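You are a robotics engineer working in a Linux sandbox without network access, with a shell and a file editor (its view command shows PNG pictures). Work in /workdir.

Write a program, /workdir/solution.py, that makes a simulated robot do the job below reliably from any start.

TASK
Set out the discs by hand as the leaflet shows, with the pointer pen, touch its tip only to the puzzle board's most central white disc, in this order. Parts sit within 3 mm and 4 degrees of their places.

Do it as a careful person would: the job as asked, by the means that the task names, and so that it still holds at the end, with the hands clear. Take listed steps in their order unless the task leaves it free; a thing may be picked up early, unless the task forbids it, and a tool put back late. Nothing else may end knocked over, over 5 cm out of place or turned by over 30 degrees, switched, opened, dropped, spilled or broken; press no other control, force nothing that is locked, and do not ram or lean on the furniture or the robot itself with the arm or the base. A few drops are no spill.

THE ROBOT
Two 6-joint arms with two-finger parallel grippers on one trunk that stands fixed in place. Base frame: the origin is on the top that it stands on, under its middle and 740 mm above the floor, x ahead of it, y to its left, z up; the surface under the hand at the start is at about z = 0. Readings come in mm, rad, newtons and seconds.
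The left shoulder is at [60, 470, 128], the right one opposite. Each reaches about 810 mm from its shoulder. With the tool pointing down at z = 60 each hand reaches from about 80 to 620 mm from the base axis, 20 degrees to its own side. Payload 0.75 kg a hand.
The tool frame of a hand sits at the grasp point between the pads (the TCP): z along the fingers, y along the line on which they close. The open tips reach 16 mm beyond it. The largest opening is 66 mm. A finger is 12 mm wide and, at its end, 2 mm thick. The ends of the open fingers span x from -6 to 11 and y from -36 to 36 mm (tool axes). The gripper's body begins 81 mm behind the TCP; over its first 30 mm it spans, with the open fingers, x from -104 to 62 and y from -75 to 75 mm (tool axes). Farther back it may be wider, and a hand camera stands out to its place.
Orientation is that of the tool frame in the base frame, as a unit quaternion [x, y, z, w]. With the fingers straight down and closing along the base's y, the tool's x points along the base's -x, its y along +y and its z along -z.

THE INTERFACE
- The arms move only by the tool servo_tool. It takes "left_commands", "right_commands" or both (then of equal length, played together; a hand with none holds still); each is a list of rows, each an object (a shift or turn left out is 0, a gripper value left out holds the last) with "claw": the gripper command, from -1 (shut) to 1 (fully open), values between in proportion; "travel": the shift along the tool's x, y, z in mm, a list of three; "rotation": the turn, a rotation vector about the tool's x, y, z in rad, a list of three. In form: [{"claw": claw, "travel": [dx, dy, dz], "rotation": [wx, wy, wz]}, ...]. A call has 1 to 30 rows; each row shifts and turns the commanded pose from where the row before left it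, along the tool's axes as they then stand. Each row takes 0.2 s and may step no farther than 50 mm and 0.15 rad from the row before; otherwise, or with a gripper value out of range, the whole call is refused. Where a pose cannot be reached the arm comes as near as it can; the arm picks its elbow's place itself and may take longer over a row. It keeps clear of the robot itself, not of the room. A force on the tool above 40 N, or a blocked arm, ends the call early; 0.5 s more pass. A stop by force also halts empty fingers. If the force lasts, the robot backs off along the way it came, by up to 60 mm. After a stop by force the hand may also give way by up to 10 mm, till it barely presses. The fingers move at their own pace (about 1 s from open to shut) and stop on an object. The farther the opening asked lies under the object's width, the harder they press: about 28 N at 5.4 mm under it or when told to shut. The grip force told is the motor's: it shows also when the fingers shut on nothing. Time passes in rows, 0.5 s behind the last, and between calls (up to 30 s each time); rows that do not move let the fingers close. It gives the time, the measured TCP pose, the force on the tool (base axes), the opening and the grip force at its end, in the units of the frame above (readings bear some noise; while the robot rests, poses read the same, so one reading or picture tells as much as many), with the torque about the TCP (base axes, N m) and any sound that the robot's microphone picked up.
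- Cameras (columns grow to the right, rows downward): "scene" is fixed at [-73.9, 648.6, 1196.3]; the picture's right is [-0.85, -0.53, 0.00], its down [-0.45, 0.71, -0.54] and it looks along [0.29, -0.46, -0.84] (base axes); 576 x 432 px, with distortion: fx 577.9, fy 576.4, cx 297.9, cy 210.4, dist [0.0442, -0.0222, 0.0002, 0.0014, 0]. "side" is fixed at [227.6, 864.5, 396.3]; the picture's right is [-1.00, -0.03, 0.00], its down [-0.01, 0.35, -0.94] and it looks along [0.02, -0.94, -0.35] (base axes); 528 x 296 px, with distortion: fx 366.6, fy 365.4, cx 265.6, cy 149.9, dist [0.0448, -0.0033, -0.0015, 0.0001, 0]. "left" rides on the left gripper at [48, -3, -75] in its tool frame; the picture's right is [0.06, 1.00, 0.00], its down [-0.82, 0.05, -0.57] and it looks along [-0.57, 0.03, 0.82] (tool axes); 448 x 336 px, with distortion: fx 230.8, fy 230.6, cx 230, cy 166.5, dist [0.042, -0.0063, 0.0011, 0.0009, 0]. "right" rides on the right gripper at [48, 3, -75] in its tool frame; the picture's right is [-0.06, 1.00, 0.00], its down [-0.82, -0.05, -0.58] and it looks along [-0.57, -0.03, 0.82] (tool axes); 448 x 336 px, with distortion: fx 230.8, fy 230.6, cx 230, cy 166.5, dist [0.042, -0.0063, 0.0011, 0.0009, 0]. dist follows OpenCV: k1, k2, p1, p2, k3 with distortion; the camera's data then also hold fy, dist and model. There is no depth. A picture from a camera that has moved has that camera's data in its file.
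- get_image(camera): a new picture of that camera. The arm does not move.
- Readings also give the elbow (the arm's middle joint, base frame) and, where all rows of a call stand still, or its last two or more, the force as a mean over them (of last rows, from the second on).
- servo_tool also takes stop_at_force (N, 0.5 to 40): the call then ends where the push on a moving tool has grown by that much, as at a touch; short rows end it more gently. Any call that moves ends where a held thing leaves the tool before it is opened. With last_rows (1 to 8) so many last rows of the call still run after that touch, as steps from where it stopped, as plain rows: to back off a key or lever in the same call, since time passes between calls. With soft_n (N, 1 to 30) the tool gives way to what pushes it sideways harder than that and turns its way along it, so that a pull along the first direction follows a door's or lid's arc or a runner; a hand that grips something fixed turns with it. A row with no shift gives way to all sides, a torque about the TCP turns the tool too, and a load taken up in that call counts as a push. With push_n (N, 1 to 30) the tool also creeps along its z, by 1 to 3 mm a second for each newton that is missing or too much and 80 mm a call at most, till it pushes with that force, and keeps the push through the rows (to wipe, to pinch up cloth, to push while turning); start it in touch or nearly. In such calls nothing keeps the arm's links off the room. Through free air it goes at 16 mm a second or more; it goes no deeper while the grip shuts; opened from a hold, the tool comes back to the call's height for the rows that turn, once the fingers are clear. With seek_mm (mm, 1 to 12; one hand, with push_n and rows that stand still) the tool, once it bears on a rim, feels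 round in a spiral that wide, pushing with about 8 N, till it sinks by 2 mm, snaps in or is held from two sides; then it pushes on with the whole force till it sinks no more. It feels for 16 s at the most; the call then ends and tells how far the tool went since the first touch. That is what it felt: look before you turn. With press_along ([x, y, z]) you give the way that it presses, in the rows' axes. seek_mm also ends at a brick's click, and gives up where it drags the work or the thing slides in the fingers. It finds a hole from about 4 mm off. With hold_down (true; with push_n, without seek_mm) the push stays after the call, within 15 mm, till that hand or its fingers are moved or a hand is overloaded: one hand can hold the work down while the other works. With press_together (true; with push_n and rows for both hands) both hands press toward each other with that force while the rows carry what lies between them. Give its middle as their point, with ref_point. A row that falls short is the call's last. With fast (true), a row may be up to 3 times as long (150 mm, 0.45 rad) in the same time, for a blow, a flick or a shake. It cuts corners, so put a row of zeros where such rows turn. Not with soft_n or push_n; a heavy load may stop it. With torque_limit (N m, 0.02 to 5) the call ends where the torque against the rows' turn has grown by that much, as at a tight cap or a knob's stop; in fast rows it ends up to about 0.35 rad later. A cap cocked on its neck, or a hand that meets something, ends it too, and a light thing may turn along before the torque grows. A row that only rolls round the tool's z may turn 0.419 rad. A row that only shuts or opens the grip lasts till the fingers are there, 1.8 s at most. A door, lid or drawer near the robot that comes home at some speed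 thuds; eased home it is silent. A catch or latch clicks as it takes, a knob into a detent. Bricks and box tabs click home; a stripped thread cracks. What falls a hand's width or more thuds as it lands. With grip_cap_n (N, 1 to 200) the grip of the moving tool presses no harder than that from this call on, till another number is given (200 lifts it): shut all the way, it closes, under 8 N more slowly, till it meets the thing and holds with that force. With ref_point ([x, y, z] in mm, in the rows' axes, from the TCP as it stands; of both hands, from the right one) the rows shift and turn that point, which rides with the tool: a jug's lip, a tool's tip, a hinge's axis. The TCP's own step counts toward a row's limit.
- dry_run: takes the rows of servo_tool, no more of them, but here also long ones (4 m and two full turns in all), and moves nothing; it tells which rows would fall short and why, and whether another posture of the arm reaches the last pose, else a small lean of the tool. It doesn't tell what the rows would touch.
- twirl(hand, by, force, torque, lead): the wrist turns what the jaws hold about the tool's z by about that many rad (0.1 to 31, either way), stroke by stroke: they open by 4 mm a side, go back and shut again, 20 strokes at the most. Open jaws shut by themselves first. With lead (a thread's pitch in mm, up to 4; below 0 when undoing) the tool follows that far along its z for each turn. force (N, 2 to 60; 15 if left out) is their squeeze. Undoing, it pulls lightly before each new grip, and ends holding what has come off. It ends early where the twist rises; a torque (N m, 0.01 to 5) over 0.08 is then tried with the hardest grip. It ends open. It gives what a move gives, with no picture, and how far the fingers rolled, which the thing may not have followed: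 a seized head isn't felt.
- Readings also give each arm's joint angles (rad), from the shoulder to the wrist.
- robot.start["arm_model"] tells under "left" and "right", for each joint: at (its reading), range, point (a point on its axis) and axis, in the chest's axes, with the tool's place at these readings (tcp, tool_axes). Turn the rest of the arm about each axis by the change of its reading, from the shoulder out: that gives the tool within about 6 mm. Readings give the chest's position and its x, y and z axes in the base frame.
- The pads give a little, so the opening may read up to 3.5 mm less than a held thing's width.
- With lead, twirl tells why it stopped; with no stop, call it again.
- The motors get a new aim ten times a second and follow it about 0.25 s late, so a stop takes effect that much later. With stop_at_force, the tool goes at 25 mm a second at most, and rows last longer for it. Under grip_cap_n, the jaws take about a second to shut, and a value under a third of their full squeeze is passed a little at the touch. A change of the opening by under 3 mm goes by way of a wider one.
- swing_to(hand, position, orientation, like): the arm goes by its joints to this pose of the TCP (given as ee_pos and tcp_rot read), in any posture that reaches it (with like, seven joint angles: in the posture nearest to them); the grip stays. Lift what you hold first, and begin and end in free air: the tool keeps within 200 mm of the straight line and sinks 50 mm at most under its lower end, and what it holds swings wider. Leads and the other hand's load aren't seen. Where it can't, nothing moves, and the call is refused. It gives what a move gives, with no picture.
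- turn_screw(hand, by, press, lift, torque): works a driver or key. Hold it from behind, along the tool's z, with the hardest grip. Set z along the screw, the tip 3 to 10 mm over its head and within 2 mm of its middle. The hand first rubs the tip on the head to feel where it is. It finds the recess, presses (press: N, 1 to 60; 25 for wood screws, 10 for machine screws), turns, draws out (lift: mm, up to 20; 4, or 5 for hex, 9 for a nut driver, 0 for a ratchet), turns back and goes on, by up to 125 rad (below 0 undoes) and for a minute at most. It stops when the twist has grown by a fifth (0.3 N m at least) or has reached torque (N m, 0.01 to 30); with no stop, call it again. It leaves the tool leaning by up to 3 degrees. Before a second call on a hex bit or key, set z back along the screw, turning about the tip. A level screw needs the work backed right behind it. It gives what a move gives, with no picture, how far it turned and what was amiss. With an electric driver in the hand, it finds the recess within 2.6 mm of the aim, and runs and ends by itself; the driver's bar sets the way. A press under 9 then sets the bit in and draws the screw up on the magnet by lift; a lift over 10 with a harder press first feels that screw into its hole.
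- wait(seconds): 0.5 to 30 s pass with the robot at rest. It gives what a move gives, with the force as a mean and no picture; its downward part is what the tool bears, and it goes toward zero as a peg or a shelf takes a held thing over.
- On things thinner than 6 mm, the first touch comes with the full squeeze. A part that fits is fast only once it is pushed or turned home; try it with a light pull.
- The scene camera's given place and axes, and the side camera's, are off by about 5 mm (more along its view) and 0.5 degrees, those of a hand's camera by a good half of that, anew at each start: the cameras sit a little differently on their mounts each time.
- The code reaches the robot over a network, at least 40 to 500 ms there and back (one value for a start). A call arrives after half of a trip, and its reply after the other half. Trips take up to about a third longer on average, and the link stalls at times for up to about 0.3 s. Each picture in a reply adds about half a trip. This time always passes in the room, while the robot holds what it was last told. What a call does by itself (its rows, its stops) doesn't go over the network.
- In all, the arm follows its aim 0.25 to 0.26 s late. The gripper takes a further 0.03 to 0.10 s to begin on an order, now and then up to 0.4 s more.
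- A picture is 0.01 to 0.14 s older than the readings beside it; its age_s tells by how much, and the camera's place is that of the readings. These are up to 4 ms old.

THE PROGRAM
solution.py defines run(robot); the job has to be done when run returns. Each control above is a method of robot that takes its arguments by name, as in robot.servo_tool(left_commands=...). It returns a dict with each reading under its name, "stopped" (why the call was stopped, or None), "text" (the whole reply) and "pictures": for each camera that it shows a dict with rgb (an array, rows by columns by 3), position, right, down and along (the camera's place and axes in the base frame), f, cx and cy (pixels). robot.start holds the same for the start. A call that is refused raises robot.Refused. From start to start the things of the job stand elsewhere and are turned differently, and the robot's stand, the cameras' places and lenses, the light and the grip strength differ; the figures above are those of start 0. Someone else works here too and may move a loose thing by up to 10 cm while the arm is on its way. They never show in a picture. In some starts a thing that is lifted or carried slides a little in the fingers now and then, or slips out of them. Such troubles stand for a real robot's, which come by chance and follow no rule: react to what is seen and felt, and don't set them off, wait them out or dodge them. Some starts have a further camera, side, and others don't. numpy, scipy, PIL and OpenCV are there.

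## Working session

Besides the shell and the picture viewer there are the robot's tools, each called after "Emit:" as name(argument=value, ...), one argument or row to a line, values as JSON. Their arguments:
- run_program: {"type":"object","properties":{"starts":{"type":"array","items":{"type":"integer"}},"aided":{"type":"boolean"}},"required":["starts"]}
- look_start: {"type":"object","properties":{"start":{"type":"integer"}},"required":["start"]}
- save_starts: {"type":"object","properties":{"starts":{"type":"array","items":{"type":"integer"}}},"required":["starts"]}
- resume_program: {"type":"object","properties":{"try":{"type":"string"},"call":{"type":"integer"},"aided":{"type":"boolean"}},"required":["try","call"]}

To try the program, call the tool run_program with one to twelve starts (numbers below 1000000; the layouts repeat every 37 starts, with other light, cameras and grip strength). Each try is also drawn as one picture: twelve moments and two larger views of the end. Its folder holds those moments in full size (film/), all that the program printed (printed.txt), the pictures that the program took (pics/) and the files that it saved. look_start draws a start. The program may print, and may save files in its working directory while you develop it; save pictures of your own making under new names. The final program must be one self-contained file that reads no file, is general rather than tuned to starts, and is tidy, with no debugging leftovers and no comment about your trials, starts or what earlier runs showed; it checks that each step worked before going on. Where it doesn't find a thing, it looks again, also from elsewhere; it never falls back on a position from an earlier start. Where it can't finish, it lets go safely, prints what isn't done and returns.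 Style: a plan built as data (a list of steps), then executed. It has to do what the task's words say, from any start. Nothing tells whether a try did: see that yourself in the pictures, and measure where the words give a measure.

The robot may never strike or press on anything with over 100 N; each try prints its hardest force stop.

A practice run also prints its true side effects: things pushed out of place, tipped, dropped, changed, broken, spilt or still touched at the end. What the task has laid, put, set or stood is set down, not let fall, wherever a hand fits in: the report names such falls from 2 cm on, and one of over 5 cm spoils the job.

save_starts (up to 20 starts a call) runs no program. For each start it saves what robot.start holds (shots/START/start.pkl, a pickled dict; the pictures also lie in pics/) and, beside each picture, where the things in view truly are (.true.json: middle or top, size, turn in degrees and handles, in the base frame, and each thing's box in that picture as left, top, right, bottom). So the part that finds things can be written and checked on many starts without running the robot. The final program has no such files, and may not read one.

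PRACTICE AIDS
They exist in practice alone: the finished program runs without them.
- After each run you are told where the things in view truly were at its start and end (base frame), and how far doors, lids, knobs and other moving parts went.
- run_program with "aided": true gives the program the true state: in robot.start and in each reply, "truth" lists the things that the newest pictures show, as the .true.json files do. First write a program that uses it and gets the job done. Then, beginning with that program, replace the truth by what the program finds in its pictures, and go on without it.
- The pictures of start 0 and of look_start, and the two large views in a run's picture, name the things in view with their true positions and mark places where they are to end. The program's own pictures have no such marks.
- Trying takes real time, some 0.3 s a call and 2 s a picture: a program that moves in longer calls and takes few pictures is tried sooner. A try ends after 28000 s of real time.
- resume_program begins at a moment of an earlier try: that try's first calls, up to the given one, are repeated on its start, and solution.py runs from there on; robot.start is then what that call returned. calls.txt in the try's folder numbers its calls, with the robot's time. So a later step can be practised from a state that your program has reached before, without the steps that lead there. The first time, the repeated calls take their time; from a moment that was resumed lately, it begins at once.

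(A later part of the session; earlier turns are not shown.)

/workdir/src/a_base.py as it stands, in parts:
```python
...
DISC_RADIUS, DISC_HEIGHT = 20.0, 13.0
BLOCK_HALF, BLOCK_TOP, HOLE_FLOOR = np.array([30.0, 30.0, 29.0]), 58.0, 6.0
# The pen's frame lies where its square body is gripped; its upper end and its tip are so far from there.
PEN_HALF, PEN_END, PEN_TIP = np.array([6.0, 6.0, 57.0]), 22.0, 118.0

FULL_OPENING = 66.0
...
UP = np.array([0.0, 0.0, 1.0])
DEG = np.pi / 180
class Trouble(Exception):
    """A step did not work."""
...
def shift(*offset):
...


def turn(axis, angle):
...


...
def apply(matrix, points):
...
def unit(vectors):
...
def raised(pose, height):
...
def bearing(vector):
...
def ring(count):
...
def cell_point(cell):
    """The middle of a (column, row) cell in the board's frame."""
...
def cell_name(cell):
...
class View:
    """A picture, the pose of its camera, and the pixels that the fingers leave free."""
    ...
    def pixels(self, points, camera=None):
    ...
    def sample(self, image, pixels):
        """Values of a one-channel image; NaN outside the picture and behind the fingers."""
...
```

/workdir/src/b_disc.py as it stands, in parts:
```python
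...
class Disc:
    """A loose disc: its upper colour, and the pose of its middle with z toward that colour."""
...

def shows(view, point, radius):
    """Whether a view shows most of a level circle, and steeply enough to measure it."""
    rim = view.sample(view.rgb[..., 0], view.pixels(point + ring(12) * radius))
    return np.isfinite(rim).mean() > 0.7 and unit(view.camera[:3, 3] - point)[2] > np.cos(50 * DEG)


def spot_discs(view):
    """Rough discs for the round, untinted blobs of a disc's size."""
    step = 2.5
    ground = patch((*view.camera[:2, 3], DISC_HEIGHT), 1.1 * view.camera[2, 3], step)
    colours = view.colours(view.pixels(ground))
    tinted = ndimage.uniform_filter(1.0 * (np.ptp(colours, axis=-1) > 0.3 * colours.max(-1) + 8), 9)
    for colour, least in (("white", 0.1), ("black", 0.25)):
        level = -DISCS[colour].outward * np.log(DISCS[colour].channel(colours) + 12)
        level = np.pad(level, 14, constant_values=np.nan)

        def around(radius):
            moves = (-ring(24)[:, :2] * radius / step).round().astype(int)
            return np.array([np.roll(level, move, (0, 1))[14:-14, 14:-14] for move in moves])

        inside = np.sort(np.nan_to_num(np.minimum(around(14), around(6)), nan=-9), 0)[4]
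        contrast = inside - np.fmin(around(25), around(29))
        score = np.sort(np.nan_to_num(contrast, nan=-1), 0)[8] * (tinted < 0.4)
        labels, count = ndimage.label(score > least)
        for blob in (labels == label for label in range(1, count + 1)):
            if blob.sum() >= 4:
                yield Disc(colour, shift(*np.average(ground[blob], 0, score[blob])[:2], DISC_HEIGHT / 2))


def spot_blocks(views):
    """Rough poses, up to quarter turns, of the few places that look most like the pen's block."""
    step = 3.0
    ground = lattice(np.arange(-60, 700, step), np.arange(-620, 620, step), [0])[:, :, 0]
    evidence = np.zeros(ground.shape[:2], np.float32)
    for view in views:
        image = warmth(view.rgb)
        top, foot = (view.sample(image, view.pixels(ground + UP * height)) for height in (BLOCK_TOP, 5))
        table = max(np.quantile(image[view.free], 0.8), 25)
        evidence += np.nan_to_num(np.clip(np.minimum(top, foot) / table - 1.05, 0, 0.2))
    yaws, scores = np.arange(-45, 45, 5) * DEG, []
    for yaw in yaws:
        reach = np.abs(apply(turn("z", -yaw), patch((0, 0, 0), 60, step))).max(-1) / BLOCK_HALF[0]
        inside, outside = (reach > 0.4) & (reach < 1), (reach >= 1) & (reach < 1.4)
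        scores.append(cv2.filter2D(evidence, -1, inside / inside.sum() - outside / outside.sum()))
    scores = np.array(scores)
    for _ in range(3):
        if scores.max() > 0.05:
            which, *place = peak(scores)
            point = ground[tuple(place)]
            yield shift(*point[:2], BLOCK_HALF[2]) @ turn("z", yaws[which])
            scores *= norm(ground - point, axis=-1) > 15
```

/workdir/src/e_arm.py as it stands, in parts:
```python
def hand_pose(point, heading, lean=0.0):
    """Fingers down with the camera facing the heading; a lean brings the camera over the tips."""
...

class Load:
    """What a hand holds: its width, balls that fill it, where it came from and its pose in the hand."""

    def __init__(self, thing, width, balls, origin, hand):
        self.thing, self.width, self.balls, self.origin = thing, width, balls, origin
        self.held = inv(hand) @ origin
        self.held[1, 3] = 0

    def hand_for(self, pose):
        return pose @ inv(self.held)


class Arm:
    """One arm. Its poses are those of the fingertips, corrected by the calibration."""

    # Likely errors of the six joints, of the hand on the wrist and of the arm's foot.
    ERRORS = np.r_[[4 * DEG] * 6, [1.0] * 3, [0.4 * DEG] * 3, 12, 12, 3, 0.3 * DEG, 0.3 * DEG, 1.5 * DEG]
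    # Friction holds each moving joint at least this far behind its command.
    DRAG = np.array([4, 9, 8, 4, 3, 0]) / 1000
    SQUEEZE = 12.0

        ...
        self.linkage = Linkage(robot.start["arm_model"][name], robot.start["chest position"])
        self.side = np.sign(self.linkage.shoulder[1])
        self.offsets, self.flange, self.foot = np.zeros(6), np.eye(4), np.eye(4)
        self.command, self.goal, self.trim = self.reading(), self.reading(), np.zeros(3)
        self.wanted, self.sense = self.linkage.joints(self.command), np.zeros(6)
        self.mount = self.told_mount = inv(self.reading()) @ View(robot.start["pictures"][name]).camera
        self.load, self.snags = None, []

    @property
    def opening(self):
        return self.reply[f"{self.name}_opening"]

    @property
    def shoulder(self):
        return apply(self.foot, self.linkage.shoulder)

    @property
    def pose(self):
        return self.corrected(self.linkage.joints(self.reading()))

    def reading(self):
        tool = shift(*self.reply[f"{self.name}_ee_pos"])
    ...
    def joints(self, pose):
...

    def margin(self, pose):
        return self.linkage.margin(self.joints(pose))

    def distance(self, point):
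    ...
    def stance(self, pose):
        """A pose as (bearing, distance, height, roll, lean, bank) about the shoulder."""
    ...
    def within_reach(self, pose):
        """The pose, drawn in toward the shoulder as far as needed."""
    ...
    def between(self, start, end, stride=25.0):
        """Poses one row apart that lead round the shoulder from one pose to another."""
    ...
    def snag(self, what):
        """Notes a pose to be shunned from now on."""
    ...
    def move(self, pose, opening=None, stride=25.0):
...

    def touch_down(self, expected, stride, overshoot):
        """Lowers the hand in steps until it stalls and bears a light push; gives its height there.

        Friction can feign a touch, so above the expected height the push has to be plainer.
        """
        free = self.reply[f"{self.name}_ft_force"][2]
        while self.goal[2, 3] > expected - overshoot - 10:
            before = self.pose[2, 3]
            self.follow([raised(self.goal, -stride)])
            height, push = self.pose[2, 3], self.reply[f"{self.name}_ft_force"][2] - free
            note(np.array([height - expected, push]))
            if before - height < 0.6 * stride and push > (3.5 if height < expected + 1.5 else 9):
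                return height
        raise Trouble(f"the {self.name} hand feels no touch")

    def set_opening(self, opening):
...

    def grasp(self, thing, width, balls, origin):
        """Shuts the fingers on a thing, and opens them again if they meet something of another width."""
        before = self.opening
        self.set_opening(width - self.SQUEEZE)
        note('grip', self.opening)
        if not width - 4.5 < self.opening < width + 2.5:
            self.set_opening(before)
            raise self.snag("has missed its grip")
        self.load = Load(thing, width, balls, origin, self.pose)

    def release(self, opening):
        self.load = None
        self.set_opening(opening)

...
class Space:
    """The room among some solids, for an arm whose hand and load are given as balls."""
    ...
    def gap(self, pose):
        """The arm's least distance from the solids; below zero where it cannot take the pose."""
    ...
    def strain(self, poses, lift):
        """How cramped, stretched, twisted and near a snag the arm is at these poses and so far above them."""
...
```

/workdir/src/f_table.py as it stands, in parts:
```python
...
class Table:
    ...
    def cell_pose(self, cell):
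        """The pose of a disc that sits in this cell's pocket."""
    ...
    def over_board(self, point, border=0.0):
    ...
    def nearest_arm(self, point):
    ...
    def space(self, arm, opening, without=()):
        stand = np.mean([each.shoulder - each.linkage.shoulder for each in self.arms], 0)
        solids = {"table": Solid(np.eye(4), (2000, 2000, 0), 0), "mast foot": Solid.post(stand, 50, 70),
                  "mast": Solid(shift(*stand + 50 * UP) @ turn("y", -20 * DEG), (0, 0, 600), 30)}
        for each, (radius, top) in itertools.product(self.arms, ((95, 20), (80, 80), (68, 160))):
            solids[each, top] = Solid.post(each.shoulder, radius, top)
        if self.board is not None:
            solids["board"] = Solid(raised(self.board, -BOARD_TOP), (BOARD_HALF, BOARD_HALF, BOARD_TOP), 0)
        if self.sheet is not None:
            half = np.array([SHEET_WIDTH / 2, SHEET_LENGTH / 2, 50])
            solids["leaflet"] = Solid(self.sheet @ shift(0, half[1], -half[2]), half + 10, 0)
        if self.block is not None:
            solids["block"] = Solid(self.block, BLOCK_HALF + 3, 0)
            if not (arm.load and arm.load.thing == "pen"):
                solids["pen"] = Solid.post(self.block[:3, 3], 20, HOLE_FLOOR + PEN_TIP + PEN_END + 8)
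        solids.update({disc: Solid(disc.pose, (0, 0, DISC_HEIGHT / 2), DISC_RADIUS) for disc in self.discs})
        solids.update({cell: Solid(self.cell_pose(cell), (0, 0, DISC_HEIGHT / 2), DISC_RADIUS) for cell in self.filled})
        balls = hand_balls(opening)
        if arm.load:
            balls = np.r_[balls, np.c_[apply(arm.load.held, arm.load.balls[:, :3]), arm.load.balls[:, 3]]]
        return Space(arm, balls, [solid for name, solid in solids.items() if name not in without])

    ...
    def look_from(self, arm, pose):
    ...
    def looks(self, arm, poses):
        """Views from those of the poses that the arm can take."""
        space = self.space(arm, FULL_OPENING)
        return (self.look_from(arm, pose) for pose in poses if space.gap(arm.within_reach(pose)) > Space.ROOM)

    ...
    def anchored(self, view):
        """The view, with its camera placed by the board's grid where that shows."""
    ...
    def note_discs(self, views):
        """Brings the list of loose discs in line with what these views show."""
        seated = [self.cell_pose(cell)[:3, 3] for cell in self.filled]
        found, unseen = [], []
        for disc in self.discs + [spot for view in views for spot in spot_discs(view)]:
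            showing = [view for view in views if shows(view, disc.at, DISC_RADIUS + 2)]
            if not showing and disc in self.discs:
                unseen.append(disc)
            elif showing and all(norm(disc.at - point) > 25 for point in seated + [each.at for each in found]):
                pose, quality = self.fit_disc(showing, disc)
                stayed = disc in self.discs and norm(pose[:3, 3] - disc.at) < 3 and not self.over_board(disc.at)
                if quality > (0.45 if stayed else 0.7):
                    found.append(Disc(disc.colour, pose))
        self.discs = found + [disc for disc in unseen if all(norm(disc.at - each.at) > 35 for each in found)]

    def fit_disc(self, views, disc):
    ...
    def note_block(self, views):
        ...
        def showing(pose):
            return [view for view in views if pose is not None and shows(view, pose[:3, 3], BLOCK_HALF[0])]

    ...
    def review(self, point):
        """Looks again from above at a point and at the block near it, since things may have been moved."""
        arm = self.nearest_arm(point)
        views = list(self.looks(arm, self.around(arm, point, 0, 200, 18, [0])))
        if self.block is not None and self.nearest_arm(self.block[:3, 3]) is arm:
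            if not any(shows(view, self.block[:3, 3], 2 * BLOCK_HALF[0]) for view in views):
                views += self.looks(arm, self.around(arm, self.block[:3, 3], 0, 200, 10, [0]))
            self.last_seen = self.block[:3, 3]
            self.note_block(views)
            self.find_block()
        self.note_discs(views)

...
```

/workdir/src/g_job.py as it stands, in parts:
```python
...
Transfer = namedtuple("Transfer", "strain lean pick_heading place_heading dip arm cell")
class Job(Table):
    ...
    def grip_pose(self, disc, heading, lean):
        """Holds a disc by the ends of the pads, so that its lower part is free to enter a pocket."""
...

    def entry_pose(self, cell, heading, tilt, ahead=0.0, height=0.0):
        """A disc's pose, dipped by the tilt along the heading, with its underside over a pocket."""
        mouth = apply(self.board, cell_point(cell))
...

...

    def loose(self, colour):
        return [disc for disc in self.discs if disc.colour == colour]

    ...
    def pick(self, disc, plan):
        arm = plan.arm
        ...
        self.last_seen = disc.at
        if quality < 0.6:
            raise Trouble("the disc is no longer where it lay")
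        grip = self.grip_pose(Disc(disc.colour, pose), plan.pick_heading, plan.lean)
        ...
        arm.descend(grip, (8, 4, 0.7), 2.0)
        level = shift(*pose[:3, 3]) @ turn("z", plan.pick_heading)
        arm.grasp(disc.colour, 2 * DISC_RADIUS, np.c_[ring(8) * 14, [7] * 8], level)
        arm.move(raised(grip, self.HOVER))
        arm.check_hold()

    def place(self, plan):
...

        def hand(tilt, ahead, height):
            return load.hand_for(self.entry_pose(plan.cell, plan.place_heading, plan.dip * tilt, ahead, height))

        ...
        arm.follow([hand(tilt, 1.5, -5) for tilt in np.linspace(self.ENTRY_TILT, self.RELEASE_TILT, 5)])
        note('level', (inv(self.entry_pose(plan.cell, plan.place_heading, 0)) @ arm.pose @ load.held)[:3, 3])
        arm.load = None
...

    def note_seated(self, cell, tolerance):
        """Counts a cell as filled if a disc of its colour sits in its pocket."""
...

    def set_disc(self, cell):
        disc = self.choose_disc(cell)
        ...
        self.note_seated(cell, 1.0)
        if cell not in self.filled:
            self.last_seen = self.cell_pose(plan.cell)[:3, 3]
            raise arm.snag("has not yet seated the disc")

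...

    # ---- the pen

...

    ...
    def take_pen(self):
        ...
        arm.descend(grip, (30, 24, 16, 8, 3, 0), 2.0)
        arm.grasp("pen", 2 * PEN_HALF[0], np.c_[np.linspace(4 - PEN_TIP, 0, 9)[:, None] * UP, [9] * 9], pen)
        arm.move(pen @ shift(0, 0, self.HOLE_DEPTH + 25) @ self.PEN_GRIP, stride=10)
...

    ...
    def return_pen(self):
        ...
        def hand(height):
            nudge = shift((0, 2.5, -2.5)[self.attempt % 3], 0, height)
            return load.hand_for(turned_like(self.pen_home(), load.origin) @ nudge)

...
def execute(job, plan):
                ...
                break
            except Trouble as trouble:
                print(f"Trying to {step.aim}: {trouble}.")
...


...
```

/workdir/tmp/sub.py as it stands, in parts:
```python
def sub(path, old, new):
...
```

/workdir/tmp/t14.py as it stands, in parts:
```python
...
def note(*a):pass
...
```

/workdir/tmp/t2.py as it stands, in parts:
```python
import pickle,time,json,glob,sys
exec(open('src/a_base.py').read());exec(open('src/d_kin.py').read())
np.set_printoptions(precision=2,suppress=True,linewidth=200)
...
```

```bash
cd /workdir && cat tmp/sub.py && python3 - <<'E'
exec(open('tmp/sub.py').read())
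sub('src/a_base.py','np.array([6.0, 6.0, 57.0])','np.array([6.6, 6.6, 57.0])')
f='src/e_arm.py'
between(f,'class Load:','class Arm:','''class Load:
    """What a hand holds, where that came from and its pose in the hand."""

    def __init__(self, thing, origin, hand):
        self.thing, self.origin, self.held = thing, origin, inv(hand) @ origin
        self.held[1, 3] = 0
        # Its width between the fingers, the point that must meet an opening exactly, and balls that fill it.
        if thing == "pen":
            self.width, self.lead = 2 * PEN_HALF[0], UP * (PEN_END - 2 * PEN_HALF[2])
            self.balls = np.c_[np.linspace(4 - PEN_TIP, 0, 9)[:, None] * UP, [9] * 9]
        else:
            self.width, self.lead = 2 * DISC_RADIUS, np.zeros(3)
            self.balls = np.c_[ring(8) * 14, [7] * 8]

    def hand_for(self, pose):
        return pose @ inv(self.held)


''')
between(f,'        for _ in range(3):\n            for height in heights:','    def touch_down','''        lead = apply(self.load.held, self.load.lead) if self.load else np.zeros(3)
        for _ in range(3):
            for height in heights:
                sinking = self.goal[2, 3] > pose[2, 3] + height
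                self.move(raised(pose, height), stride=5)
                lag = apply(self.goal, lead) - apply(self.pose, lead)
                if lag[2] < -2.5 and self.push > 8:
                    raise self.snag("has met something")
                self.trim = np.clip(self.trim + 0.8 * lag * sinking, -15, 15)
            note('d', lag)
            if norm(lag[:2]) < tolerance and lag[2] > -4:
                return
        if norm(lag[:2]) > 3 * tolerance or lag[2] < -8:
            raise self.snag("does not come to its place")

''')
sub(f,'free = self.reply[f"{self.name}_ft_force"][2]','free = self.push')
sub(f,'self.reply[f"{self.name}_ft_force"][2] - free','self.push - free')
sub(f,'''    @property
    def shoulder(self):''','''    @property
    def push(self):
        return self.reply[f"{self.name}_ft_force"][2]

    @property
    def shoulder(self):''')
sub(f,'''    def margin(self, pose):
        return self.linkage.margin(self.joints(pose))
''','''    def plane(self, pose):
        """The bearing of the upright plane in which the arm lies at this pose."""
        return bearing(self.foot[:3, 0]) + (self.joints(pose) + self.offsets)[0]
''')
between(f,'    def grasp(','    def release','''    def grasp(self, thing, origin):
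        """Shuts the fingers on a thing, and opens them again if they meet something of another width."""
        before, load = self.opening, Load(thing, origin, self.pose)
        self.set_opening(load.width - self.SQUEEZE)
        note('grip', self.opening)
        if not load.width - 4.5 < self.opening < load.width + 2.5:
            self.set_opening(before)
            raise self.snag("has missed its grip")
        self.load = load

''')
f='src/f_table.py'
sub(f,'((95, 20), (80, 80), (68, 160))','((130, 2), (108, 90), (68, 160))')
between(f,'            showing = [view for view in views if shows(view, disc.at','                stayed =','''            shares = [share_shown(view, disc.at, DISC_RADIUS + 2) for view in views]
            if max(shares, default=0) < 0.7:
                unseen += [disc] * (disc in self.discs)
            elif all(norm(disc.at - point) > 25 for point in seated + [each.at for each in found]):
                pose, quality = self.fit_disc([view for view, share in zip(views, shares) if share > 0.4], disc)
''')
sub(f,'pose is not None and shows(view, pose[:3, 3], BLOCK_HALF[0])]','pose is not None and share_shown(view, pose[:3, 3], 30) > 0.7]')
sub(f,'if not any(shows(view, self.block[:3, 3], 2 * BLOCK_HALF[0]) for view in views):','if all(share_shown(view, self.block[:3, 3], 60) < 0.7 for view in views):')
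f='src/b_disc.py'
between(f,'def shows(','def spot_discs','''def share_shown(view, point, radius):
    """How much of a level circle a view shows steeply enough to measure it."""
    rim = view.sample(view.rgb[..., 0], view.pixels(point + ring(12) * radius))
    return np.isfinite(rim).mean() * (unit(view.camera[:3, 3] - point)[2] > np.cos(55 * DEG))


''')
f='src/g_job.py'
between(f,'    def entry_pose(','    def loose(','''    def entry_pose(self, arm, held, cell, heading, tilt, ahead=0.0, height=0.0):
        """The pose of a hand that holds a disc with its underside over a pocket.

        The tilt and the shift ahead lie in the arm's plane, so that its waist can keep still.
        """
        mouth = shift(*apply(self.board, cell_point(cell)))
        level = mouth @ turn("z", heading) @ shift(0, 0, DISC_HEIGHT / 2) @ inv(held)
        plane = mouth @ turn("z", arm.plane(level))
        return plane @ shift(ahead * np.sign(tilt), 0, height) @ turn("y", tilt) @ inv(plane) @ level

    def plan_transfer(self, arm, disc, cell):
        """The easiest way for this arm to take a disc to a cell."""
        support = "board" if self.over_board(disc.at) else "table"
        at_disc = self.space(arm, self.PICK_OPENING, (disc, support, "table"))
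        at_cell = self.space(arm, self.RELEASE_OPENING, (disc, "board", "table"))
        rolls = np.arange(-165, 166, 15) * DEG
        to_disc, to_cell = arm.stance(disc.pose)[0], arm.stance(self.cell_pose(cell))[0]
        plans = []
        for lean in np.array([-20, -10, 0, 10, 20, 28, 35]) * DEG:
            held = inv(hand_pose((0, 0, 1), 0, lean) @ shift(0, 0, 4))
            picks = [(at_disc.strain([self.grip_pose(disc, to_disc + roll, lean)], self.HOVER), to_disc + roll)
                     for roll in rolls]
            places = [(at_cell.strain([self.entry_pose(arm, held, cell, to_cell + roll, dip * tilt)
                                       for tilt in (self.ENTRY_TILT, self.RELEASE_TILT)], self.HOVER),
                       to_cell + roll, dip)
                      for roll in rolls[np.abs(np.cos(rolls)) > 0.6] for dip in (1, -1)
                      if lean + dip * self.ENTRY_TILT * np.cos(roll) > -25 * DEG]
            pick, place = min(picks), min(places)
            plans.append((pick[0] + place[0] + 12 * lean ** 2, lean, pick[1], *place[1:]))
        return Transfer(*min(plans), arm, cell)

''')
sub(f,'''        if quality < 0.6:
            raise Trouble("the disc is no''','''        if quality < 0.4:
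            raise Trouble("the disc is no''')
between(f,'        level = shift(*pose[:3, 3]) @ turn("z", plan.pick_heading)','        arm.move(raised(grip, self.HOVER))','''        arm.grasp(disc.colour, shift(*pose[:3, 3]) @ turn("z", plan.pick_heading))
''')
sub(f,'return load.hand_for(self.entry_pose(plan.cell, plan.place_heading, plan.dip * tilt, ahead, height))','return self.entry_pose(arm, load.held, plan.cell, plan.place_heading, plan.dip * tilt, ahead, height)')
sub(f,"note('level', (inv(self.entry_pose(plan.cell, plan.place_heading, 0)) @ arm.pose @ load.held)[:3, 3])","note('level', apply(turn('z', -arm.plane(arm.pose)), (arm.pose @ load.held - self.cell_pose(plan.cell))[:3, 3]))")
between(f,'    def note_seated(','    def set_disc(','''    def note_seated(self, cell, views):
        """Counts a cell as filled if at least two of the views show a disc of its colour down in its pocket."""
        seat = Disc(self.pattern[cell], self.cell_pose(cell))
        views = [view for view in views if share_shown(view, seat.at, DISC_RADIUS) > 0.4]
        if len(views) > 1:
            pose, quality = self.fit_disc(views, seat)
            offset = pose[:3, 3] - seat.at
            note('seat', offset, quality)
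            if quality > 0.6 and norm(offset[:2]) < 2.6 and offset[2] < 1.3:
                self.discs = [disc for disc in self.discs if norm(disc.at - seat.at) > 10]
                self.filled.add(cell)

    def inspect(self, arm, cell, hover):
        """Looks at a cell from both sides of a pose close over it."""
        space = self.space(arm, FULL_OPENING)
        poses = [hover @ shift(0, side, 0) for side in (-50, 50, 0, -25, 25)]
        poses = sorted(poses, key=lambda pose: space.gap(pose) < Space.ROOM)[:2]
        views = [self.anchored(self.look_from(arm, pose)) for pose in poses]
        self.note_seated(cell, views)
        self.note_discs(views)

''')
between(f,'''        space = self.space(arm, FULL_OPENING)
        beside = [arm.goal''','''        if cell not in self.filled:
            self.last_seen''','''        self.inspect(arm, cell, arm.goal)
''')
between(f,"        note('\\ncheck')",'    # ---- the pen','''        note('\\ncheck')
        arm = self.nearest_arm(middle)
        views = [self.anchored(view) for view in self.looks(arm, self.around(arm, middle, 0, 140, 15, (-90, -30, 30, 90)))]
        for cell in self.pattern:
            self.note_seated(cell, views)
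        for cell in set(self.pattern) - self.filled:
            point = self.cell_pose(cell)[:3, 3]
            arm = self.nearest_arm(point)
            self.inspect(arm, cell, arm.within_reach(self.around(arm, point, 0, 60, -12, [0])[0]))
        for cell in sorted(set(self.pattern) - self.filled, key=lambda each: self.pattern[each] == "black"):
            self.set_disc(cell)

''')
sub(f,'''arm.grasp("pen", 2 * PEN_HALF[0], np.c_[np.linspace(4 - PEN_TIP, 0, 9)[:, None] * UP, [9] * 9], pen)''','''arm.grasp("pen", pen)''')
sub(f,'shift((0, 2.5, -2.5)[self.attempt % 3], 0, height)','shift(*ring(4)[self.attempt % 4] * 2 * (self.attempt > 1) + UP * height)')
sub(f,'except Trouble as trouble:','except (Trouble, job.robot.Refused) as trouble:')
E
grep -n "shows(\|\.margin(" src/*.py; ./build.sh
```

```text
def sub(path, old, new):
    s=open('/workdir/src/'+path).read()
    assert s.count(old)==1,(path,old[:60],s.count(old))
    open('/workdir/src/'+path,'w').write(s.replace(old,new))
def between(path, start, end, new):
    s=open('/workdir/src/'+path).read()
    a=s.index(start); b=s.index(end,a) if end else len(s)
    open('/workdir/src/'+path,'w').write(s[:a]+new+s[b:])
src/b_disc.py:93:def shows(view, point, radius):
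src/e_arm.py:63:        return self.linkage.margin(self.joints(pose))
src/e_arm.py:274:        if arm.linkage.margin(joints) < 0.05:
src/f_table.py:192:            showing = [view for view in views if shows(view, disc.at, DISC_RADIUS + 2)]
src/f_table.py:211:            return [view for view in views if pose is not None and shows(view, pose[:3, 3], BLOCK_HALF[0])]
src/f_table.py:228:            if not any(shows(view, self.block[:3, 3], 2 * BLOCK_HALF[0]) for view in views):
1629 solution.pyTraceback (most recent call last):
  File "<stdin>", line 2, in <module>
  File "<string>", line 2, in sub
FileNotFoundError: [Errno 2] No such file or directory: '/workdir/src/src/a_base.py'
```

```bash
cd /workdir && sed -i "s#'/workdir/src/'+path#'/workdir/src/'+path.split('/')[-1]#g" tmp/sub.py && ls -t /tmp/bash_jobs.$UID/ | head -3 && ls /tmp/bash_jobs.$UID/$(ls -t /tmp/bash_jobs.$UID/ | head -1)
```

```text
d8094e876e9c
pid
stderr
stdout
waiter
```

```bash
cd /workdir && cat > tmp/ed1.py <<'E'
exec(open('tmp/sub.py').read())
sub('src/a_base.py','np.array([6.0, 6.0, 57.0])','np.array([6.6, 6.6, 57.0])')
f='src/e_arm.py'
between(f,'class Load:','class Arm:','''class Load:
    """What a hand holds, where that came from and its pose in the hand."""

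    def __init__(self, thing, origin, hand):
        self.thing, self.origin, self.held = thing, origin, inv(hand) @ origin
        self.held[1, 3] = 0
        # Its width between the fingers, the point that must meet an opening exactly, and balls that fill it.
        if thing == "pen":
            self.width, self.lead = 2 * PEN_HALF[0], UP * (PEN_END - 2 * PEN_HALF[2])
            self.balls = np.c_[np.linspace(4 - PEN_TIP, 0, 9)[:, None] * UP, [9] * 9]
        else:
            self.width, self.lead = 2 * DISC_RADIUS, np.zeros(3)
            self.balls = np.c_[ring(8) * 14, [7] * 8]

    def hand_for(self, pose):
        return pose @ inv(self.held)


''')
between(f,'        for _ in range(3):\n            for height in heights:','    def touch_down','''        lead = apply(self.load.held, self.load.lead) if self.load else np.zeros(3)
        for _ in range(3):
            for height in heights:
                sinking = self.goal[2, 3] > pose[2, 3] + height
                self.move(raised(pose, height), stride=5)
                lag = apply(self.goal, lead) - apply(self.pose, lead)
                if lag[2] < -2.5 and self.push > 8:
                    raise self.snag("has met something")
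                self.trim = np.clip(self.trim + 0.8 * lag * sinking, -15, 15)
            note('d', lag)
            if norm(lag[:2]) < tolerance and lag[2] > -4:
                return
        if norm(lag[:2]) > 3 * tolerance or lag[2] < -8:
            raise self.snag("does not come to its place")

''')
sub(f,'free = self.reply[f"{self.name}_ft_force"][2]','free = self.push')
sub(f,'self.reply[f"{self.name}_ft_force"][2] - free','self.push - free')
sub(f,'''    @property
    def shoulder(self):''','''    @property
    def push(self):
        return self.reply[f"{self.name}_ft_force"][2]

    @property
    def shoulder(self):''')
sub(f,'''    def margin(self, pose):
        return self.linkage.margin(self.joints(pose))
''','''    def plane(self, pose):
        """The bearing of the upright plane in which the arm lies at this pose."""
        return bearing(self.foot[:3, 0]) + (self.joints(pose) + self.offsets)[0]
''')
between(f,'    def grasp(','    def release','''    def grasp(self, thing, origin):
        """Shuts the fingers on a thing, and opens them again if they meet something of another width."""
        before, load = self.opening, Load(thing, origin, self.pose)
        self.set_opening(load.width - self.SQUEEZE)
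        note('grip', self.opening)
        if not load.width - 4.5 < self.opening < load.width + 2.5:
            self.set_opening(before)
            raise self.snag("has missed its grip")
        self.load = load

''')
f='src/f_table.py'
sub(f,'((95, 20), (80, 80), (68, 160))','((130, 2), (108, 90), (68, 160))')
between(f,'            showing = [view for view in views if shows(view, disc.at','                stayed =','''            shares = [share_shown(view, disc.at, DISC_RADIUS + 2) for view in views]
            if max(shares, default=0) < 0.7:
                unseen += [disc] * (disc in self.discs)
            elif all(norm(disc.at - point) > 25 for point in seated + [each.at for each in found]):
                pose, quality = self.fit_disc([view for view, share in zip(views, shares) if share > 0.4], disc)
''')
sub(f,'pose is not None and shows(view, pose[:3, 3], BLOCK_HALF[0])]','pose is not None and share_shown(view, pose[:3, 3], 30) > 0.7]')
sub(f,'if not any(shows(view, self.block[:3, 3], 2 * BLOCK_HALF[0]) for view in views):','if all(share_shown(view, self.block[:3, 3], 60) < 0.7 for view in views):')
f='src/b_disc.py'
between(f,'def shows(','def spot_discs','''def share_shown(view, point, radius):
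    """How much of a level circle a view shows steeply enough to measure it."""
    rim = view.sample(view.rgb[..., 0], view.pixels(point + ring(12) * radius))
    return np.isfinite(rim).mean() * (unit(view.camera[:3, 3] - point)[2] > np.cos(50 * DEG))


''')
f='src/g_job.py'
between(f,'    def entry_pose(','    def loose(','''    def entry_pose(self, arm, held, cell, heading, tilt, ahead=0.0, height=0.0):
        """The pose of a hand that holds a disc with its underside over a pocket.

        The tilt and the shift ahead lie in the arm's plane, so that its waist can keep still.
        """
        mouth = shift(*apply(self.board, cell_point(cell)))
        level = mouth @ turn("z", heading) @ shift(0, 0, DISC_HEIGHT / 2) @ inv(held)
        plane = mouth @ turn("z", arm.plane(level))
        return plane @ shift(ahead * np.sign(tilt), 0, height) @ turn("y", tilt) @ inv(plane) @ level

    def plan_transfer(self, arm, disc, cell):
        """The easiest way for this arm to take a disc to a cell."""
        support = "board" if self.over_board(disc.at) else "table"
        at_disc = self.space(arm, self.PICK_OPENING, (disc, support, "table"))
        at_cell = self.space(arm, self.RELEASE_OPENING, (disc, "board", "table"))
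        rolls = np.arange(-165, 166, 15) * DEG
        to_disc, to_cell = arm.stance(disc.pose)[0], arm.stance(self.cell_pose(cell))[0]
        plans = []
        for lean in np.array([-20, -10, 0, 10, 20, 28, 35]) * DEG:
            held = inv(hand_pose((0, 0, 1), 0, lean) @ shift(0, 0, 4))
            picks = [(at_disc.strain([self.grip_pose(disc, to_disc + roll, lean)], self.HOVER), to_disc + roll)
                     for roll in rolls]
            places = [(at_cell.strain([self.entry_pose(arm, held, cell, to_cell + roll, dip * tilt)
                                       for tilt in (self.ENTRY_TILT, self.RELEASE_TILT)], self.HOVER),
                       to_cell + roll, dip)
                      for roll in rolls[np.abs(np.cos(rolls)) > 0.6] for dip in (1, -1)
                      if lean + dip * self.ENTRY_TILT * np.cos(roll) > -25 * DEG]
            pick, place = min(picks), min(places)
            plans.append((pick[0] + place[0] + 12 * lean ** 2, lean, pick[1], *place[1:]))
        return Transfer(*min(plans), arm, cell)

''')
sub(f,'''        if quality < 0.6:
            raise Trouble("the disc is no''','''        if quality < 0.4:
            raise Trouble("the disc is no''')
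between(f,'        level = shift(*pose[:3, 3]) @ turn("z", plan.pick_heading)','        arm.move(raised(grip, self.HOVER))','''        arm.grasp(disc.colour, shift(*pose[:3, 3]) @ turn("z", plan.pick_heading))
''')
sub(f,'return load.hand_for(self.entry_pose(plan.cell, plan.place_heading, plan.dip * tilt, ahead, height))','return self.entry_pose(arm, load.held, plan.cell, plan.place_heading, plan.dip * tilt, ahead, height)')
sub(f,"note('level', (inv(self.entry_pose(plan.cell, plan.place_heading, 0)) @ arm.pose @ load.held)[:3, 3])","note('level', apply(turn('z', -arm.plane(arm.pose)), (arm.pose @ load.held - self.cell_pose(plan.cell))[:3, 3]))")
between(f,'    def note_seated(','    def set_disc(','''    def note_seated(self, cell, views):
        """Counts a cell as filled if at least two of the views show a disc of its colour down in its pocket."""
        seat = Disc(self.pattern[cell], self.cell_pose(cell))
        views = [view for view in views if share_shown(view, seat.at, DISC_RADIUS) > 0.4]
        if len(views) > 1:
            pose, quality = self.fit_disc(views, seat)
            offset = pose[:3, 3] - seat.at
            note('seat', offset, quality)
            if quality > 0.6 and norm(offset[:2]) < 2.6 and offset[2] < 1.3:
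                self.discs = [disc for disc in self.discs if norm(disc.at - seat.at) > 10]
                self.filled.add(cell)

    def inspect(self, arm, cell, hover):
        """Looks at a cell from both sides of a pose close over it."""
        space = self.space(arm, FULL_OPENING)
        poses = [hover @ shift(0, side, 0) for side in (-50, 50, 0, -25, 25)]
        poses = sorted(poses, key=lambda pose: space.gap(pose) < Space.ROOM)[:2]
        views = [self.anchored(self.look_from(arm, pose)) for pose in poses]
        self.note_seated(cell, views)
        self.note_discs(views)

''')
between(f,'''        space = self.space(arm, FULL_OPENING)
        beside = [arm.goal''','''        if cell not in self.filled:
            self.last_seen''','''        self.inspect(arm, cell, arm.goal)
''')
between(f,"        note('\\ncheck')",'    # ---- the pen','''        note('\\ncheck')
        arm = self.nearest_arm(middle)
        views = self.looks(arm, self.around(arm, middle, 0, 140, 15, (-90, -30, 30, 90)))
        views = [self.anchored(view) for view in views]
        for cell in self.pattern:
            self.note_seated(cell, views)
        for cell in set(self.pattern) - self.filled:
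            point = self.cell_pose(cell)[:3, 3]
            arm = self.nearest_arm(point)
            self.inspect(arm, cell, arm.within_reach(self.around(arm, point, 0, 60, -12, [0])[0]))
        for cell in sorted(set(self.pattern) - self.filled, key=lambda each: self.pattern[each] == "black"):
            self.set_disc(cell)

''')
sub(f,'''arm.grasp("pen", 2 * PEN_HALF[0], np.c_[np.linspace(4 - PEN_TIP, 0, 9)[:, None] * UP, [9] * 9], pen)''','''arm.grasp("pen", pen)''')
sub(f,'shift((0, 2.5, -2.5)[self.attempt % 3], 0, height)','shift(*ring(4)[self.attempt % 4] * 2 * (self.attempt > 1) + UP * height)')
sub(f,'except Trouble as trouble:','except (Trouble, job.robot.Refused) as trouble:')
E
python3 tmp/ed1.py; grep -n "shows(" src/*.py; ./build.sh; python3 - <<'E'
exec(open('tmp/L.py').read())
out=[]
for s,c,P,vs in pickle.load(open('tmp/pairs15.pkl','rb')):
    r=[]
    for dct in vs:
        v=View.__new__(View);v.__dict__=dct
        r+=[round(float(share_shown(v,P[:3,3],20)),2),round(np.degrees(np.arccos(unit(v.camera[:3,3]-P[:3,3])[2])))]
    if min(r[0],r[2])<0.6 or max(r[1],r[3])>46: out.append((s,cell_name(c),*r))
print(out)
E
```

```text
1654 solution.py
[(1011, 'b2', 0.58, 24, 0.83, 17), (1011, 'd4', 0.5, 7, 0.5, 7), (1014, 'd4', 0.83, 28, 0.58, 28), (1020, 'd3', 0.58, 22, 0.67, 24), (1022, 'c3', 0.75, 20, 0.58, 25)]
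```

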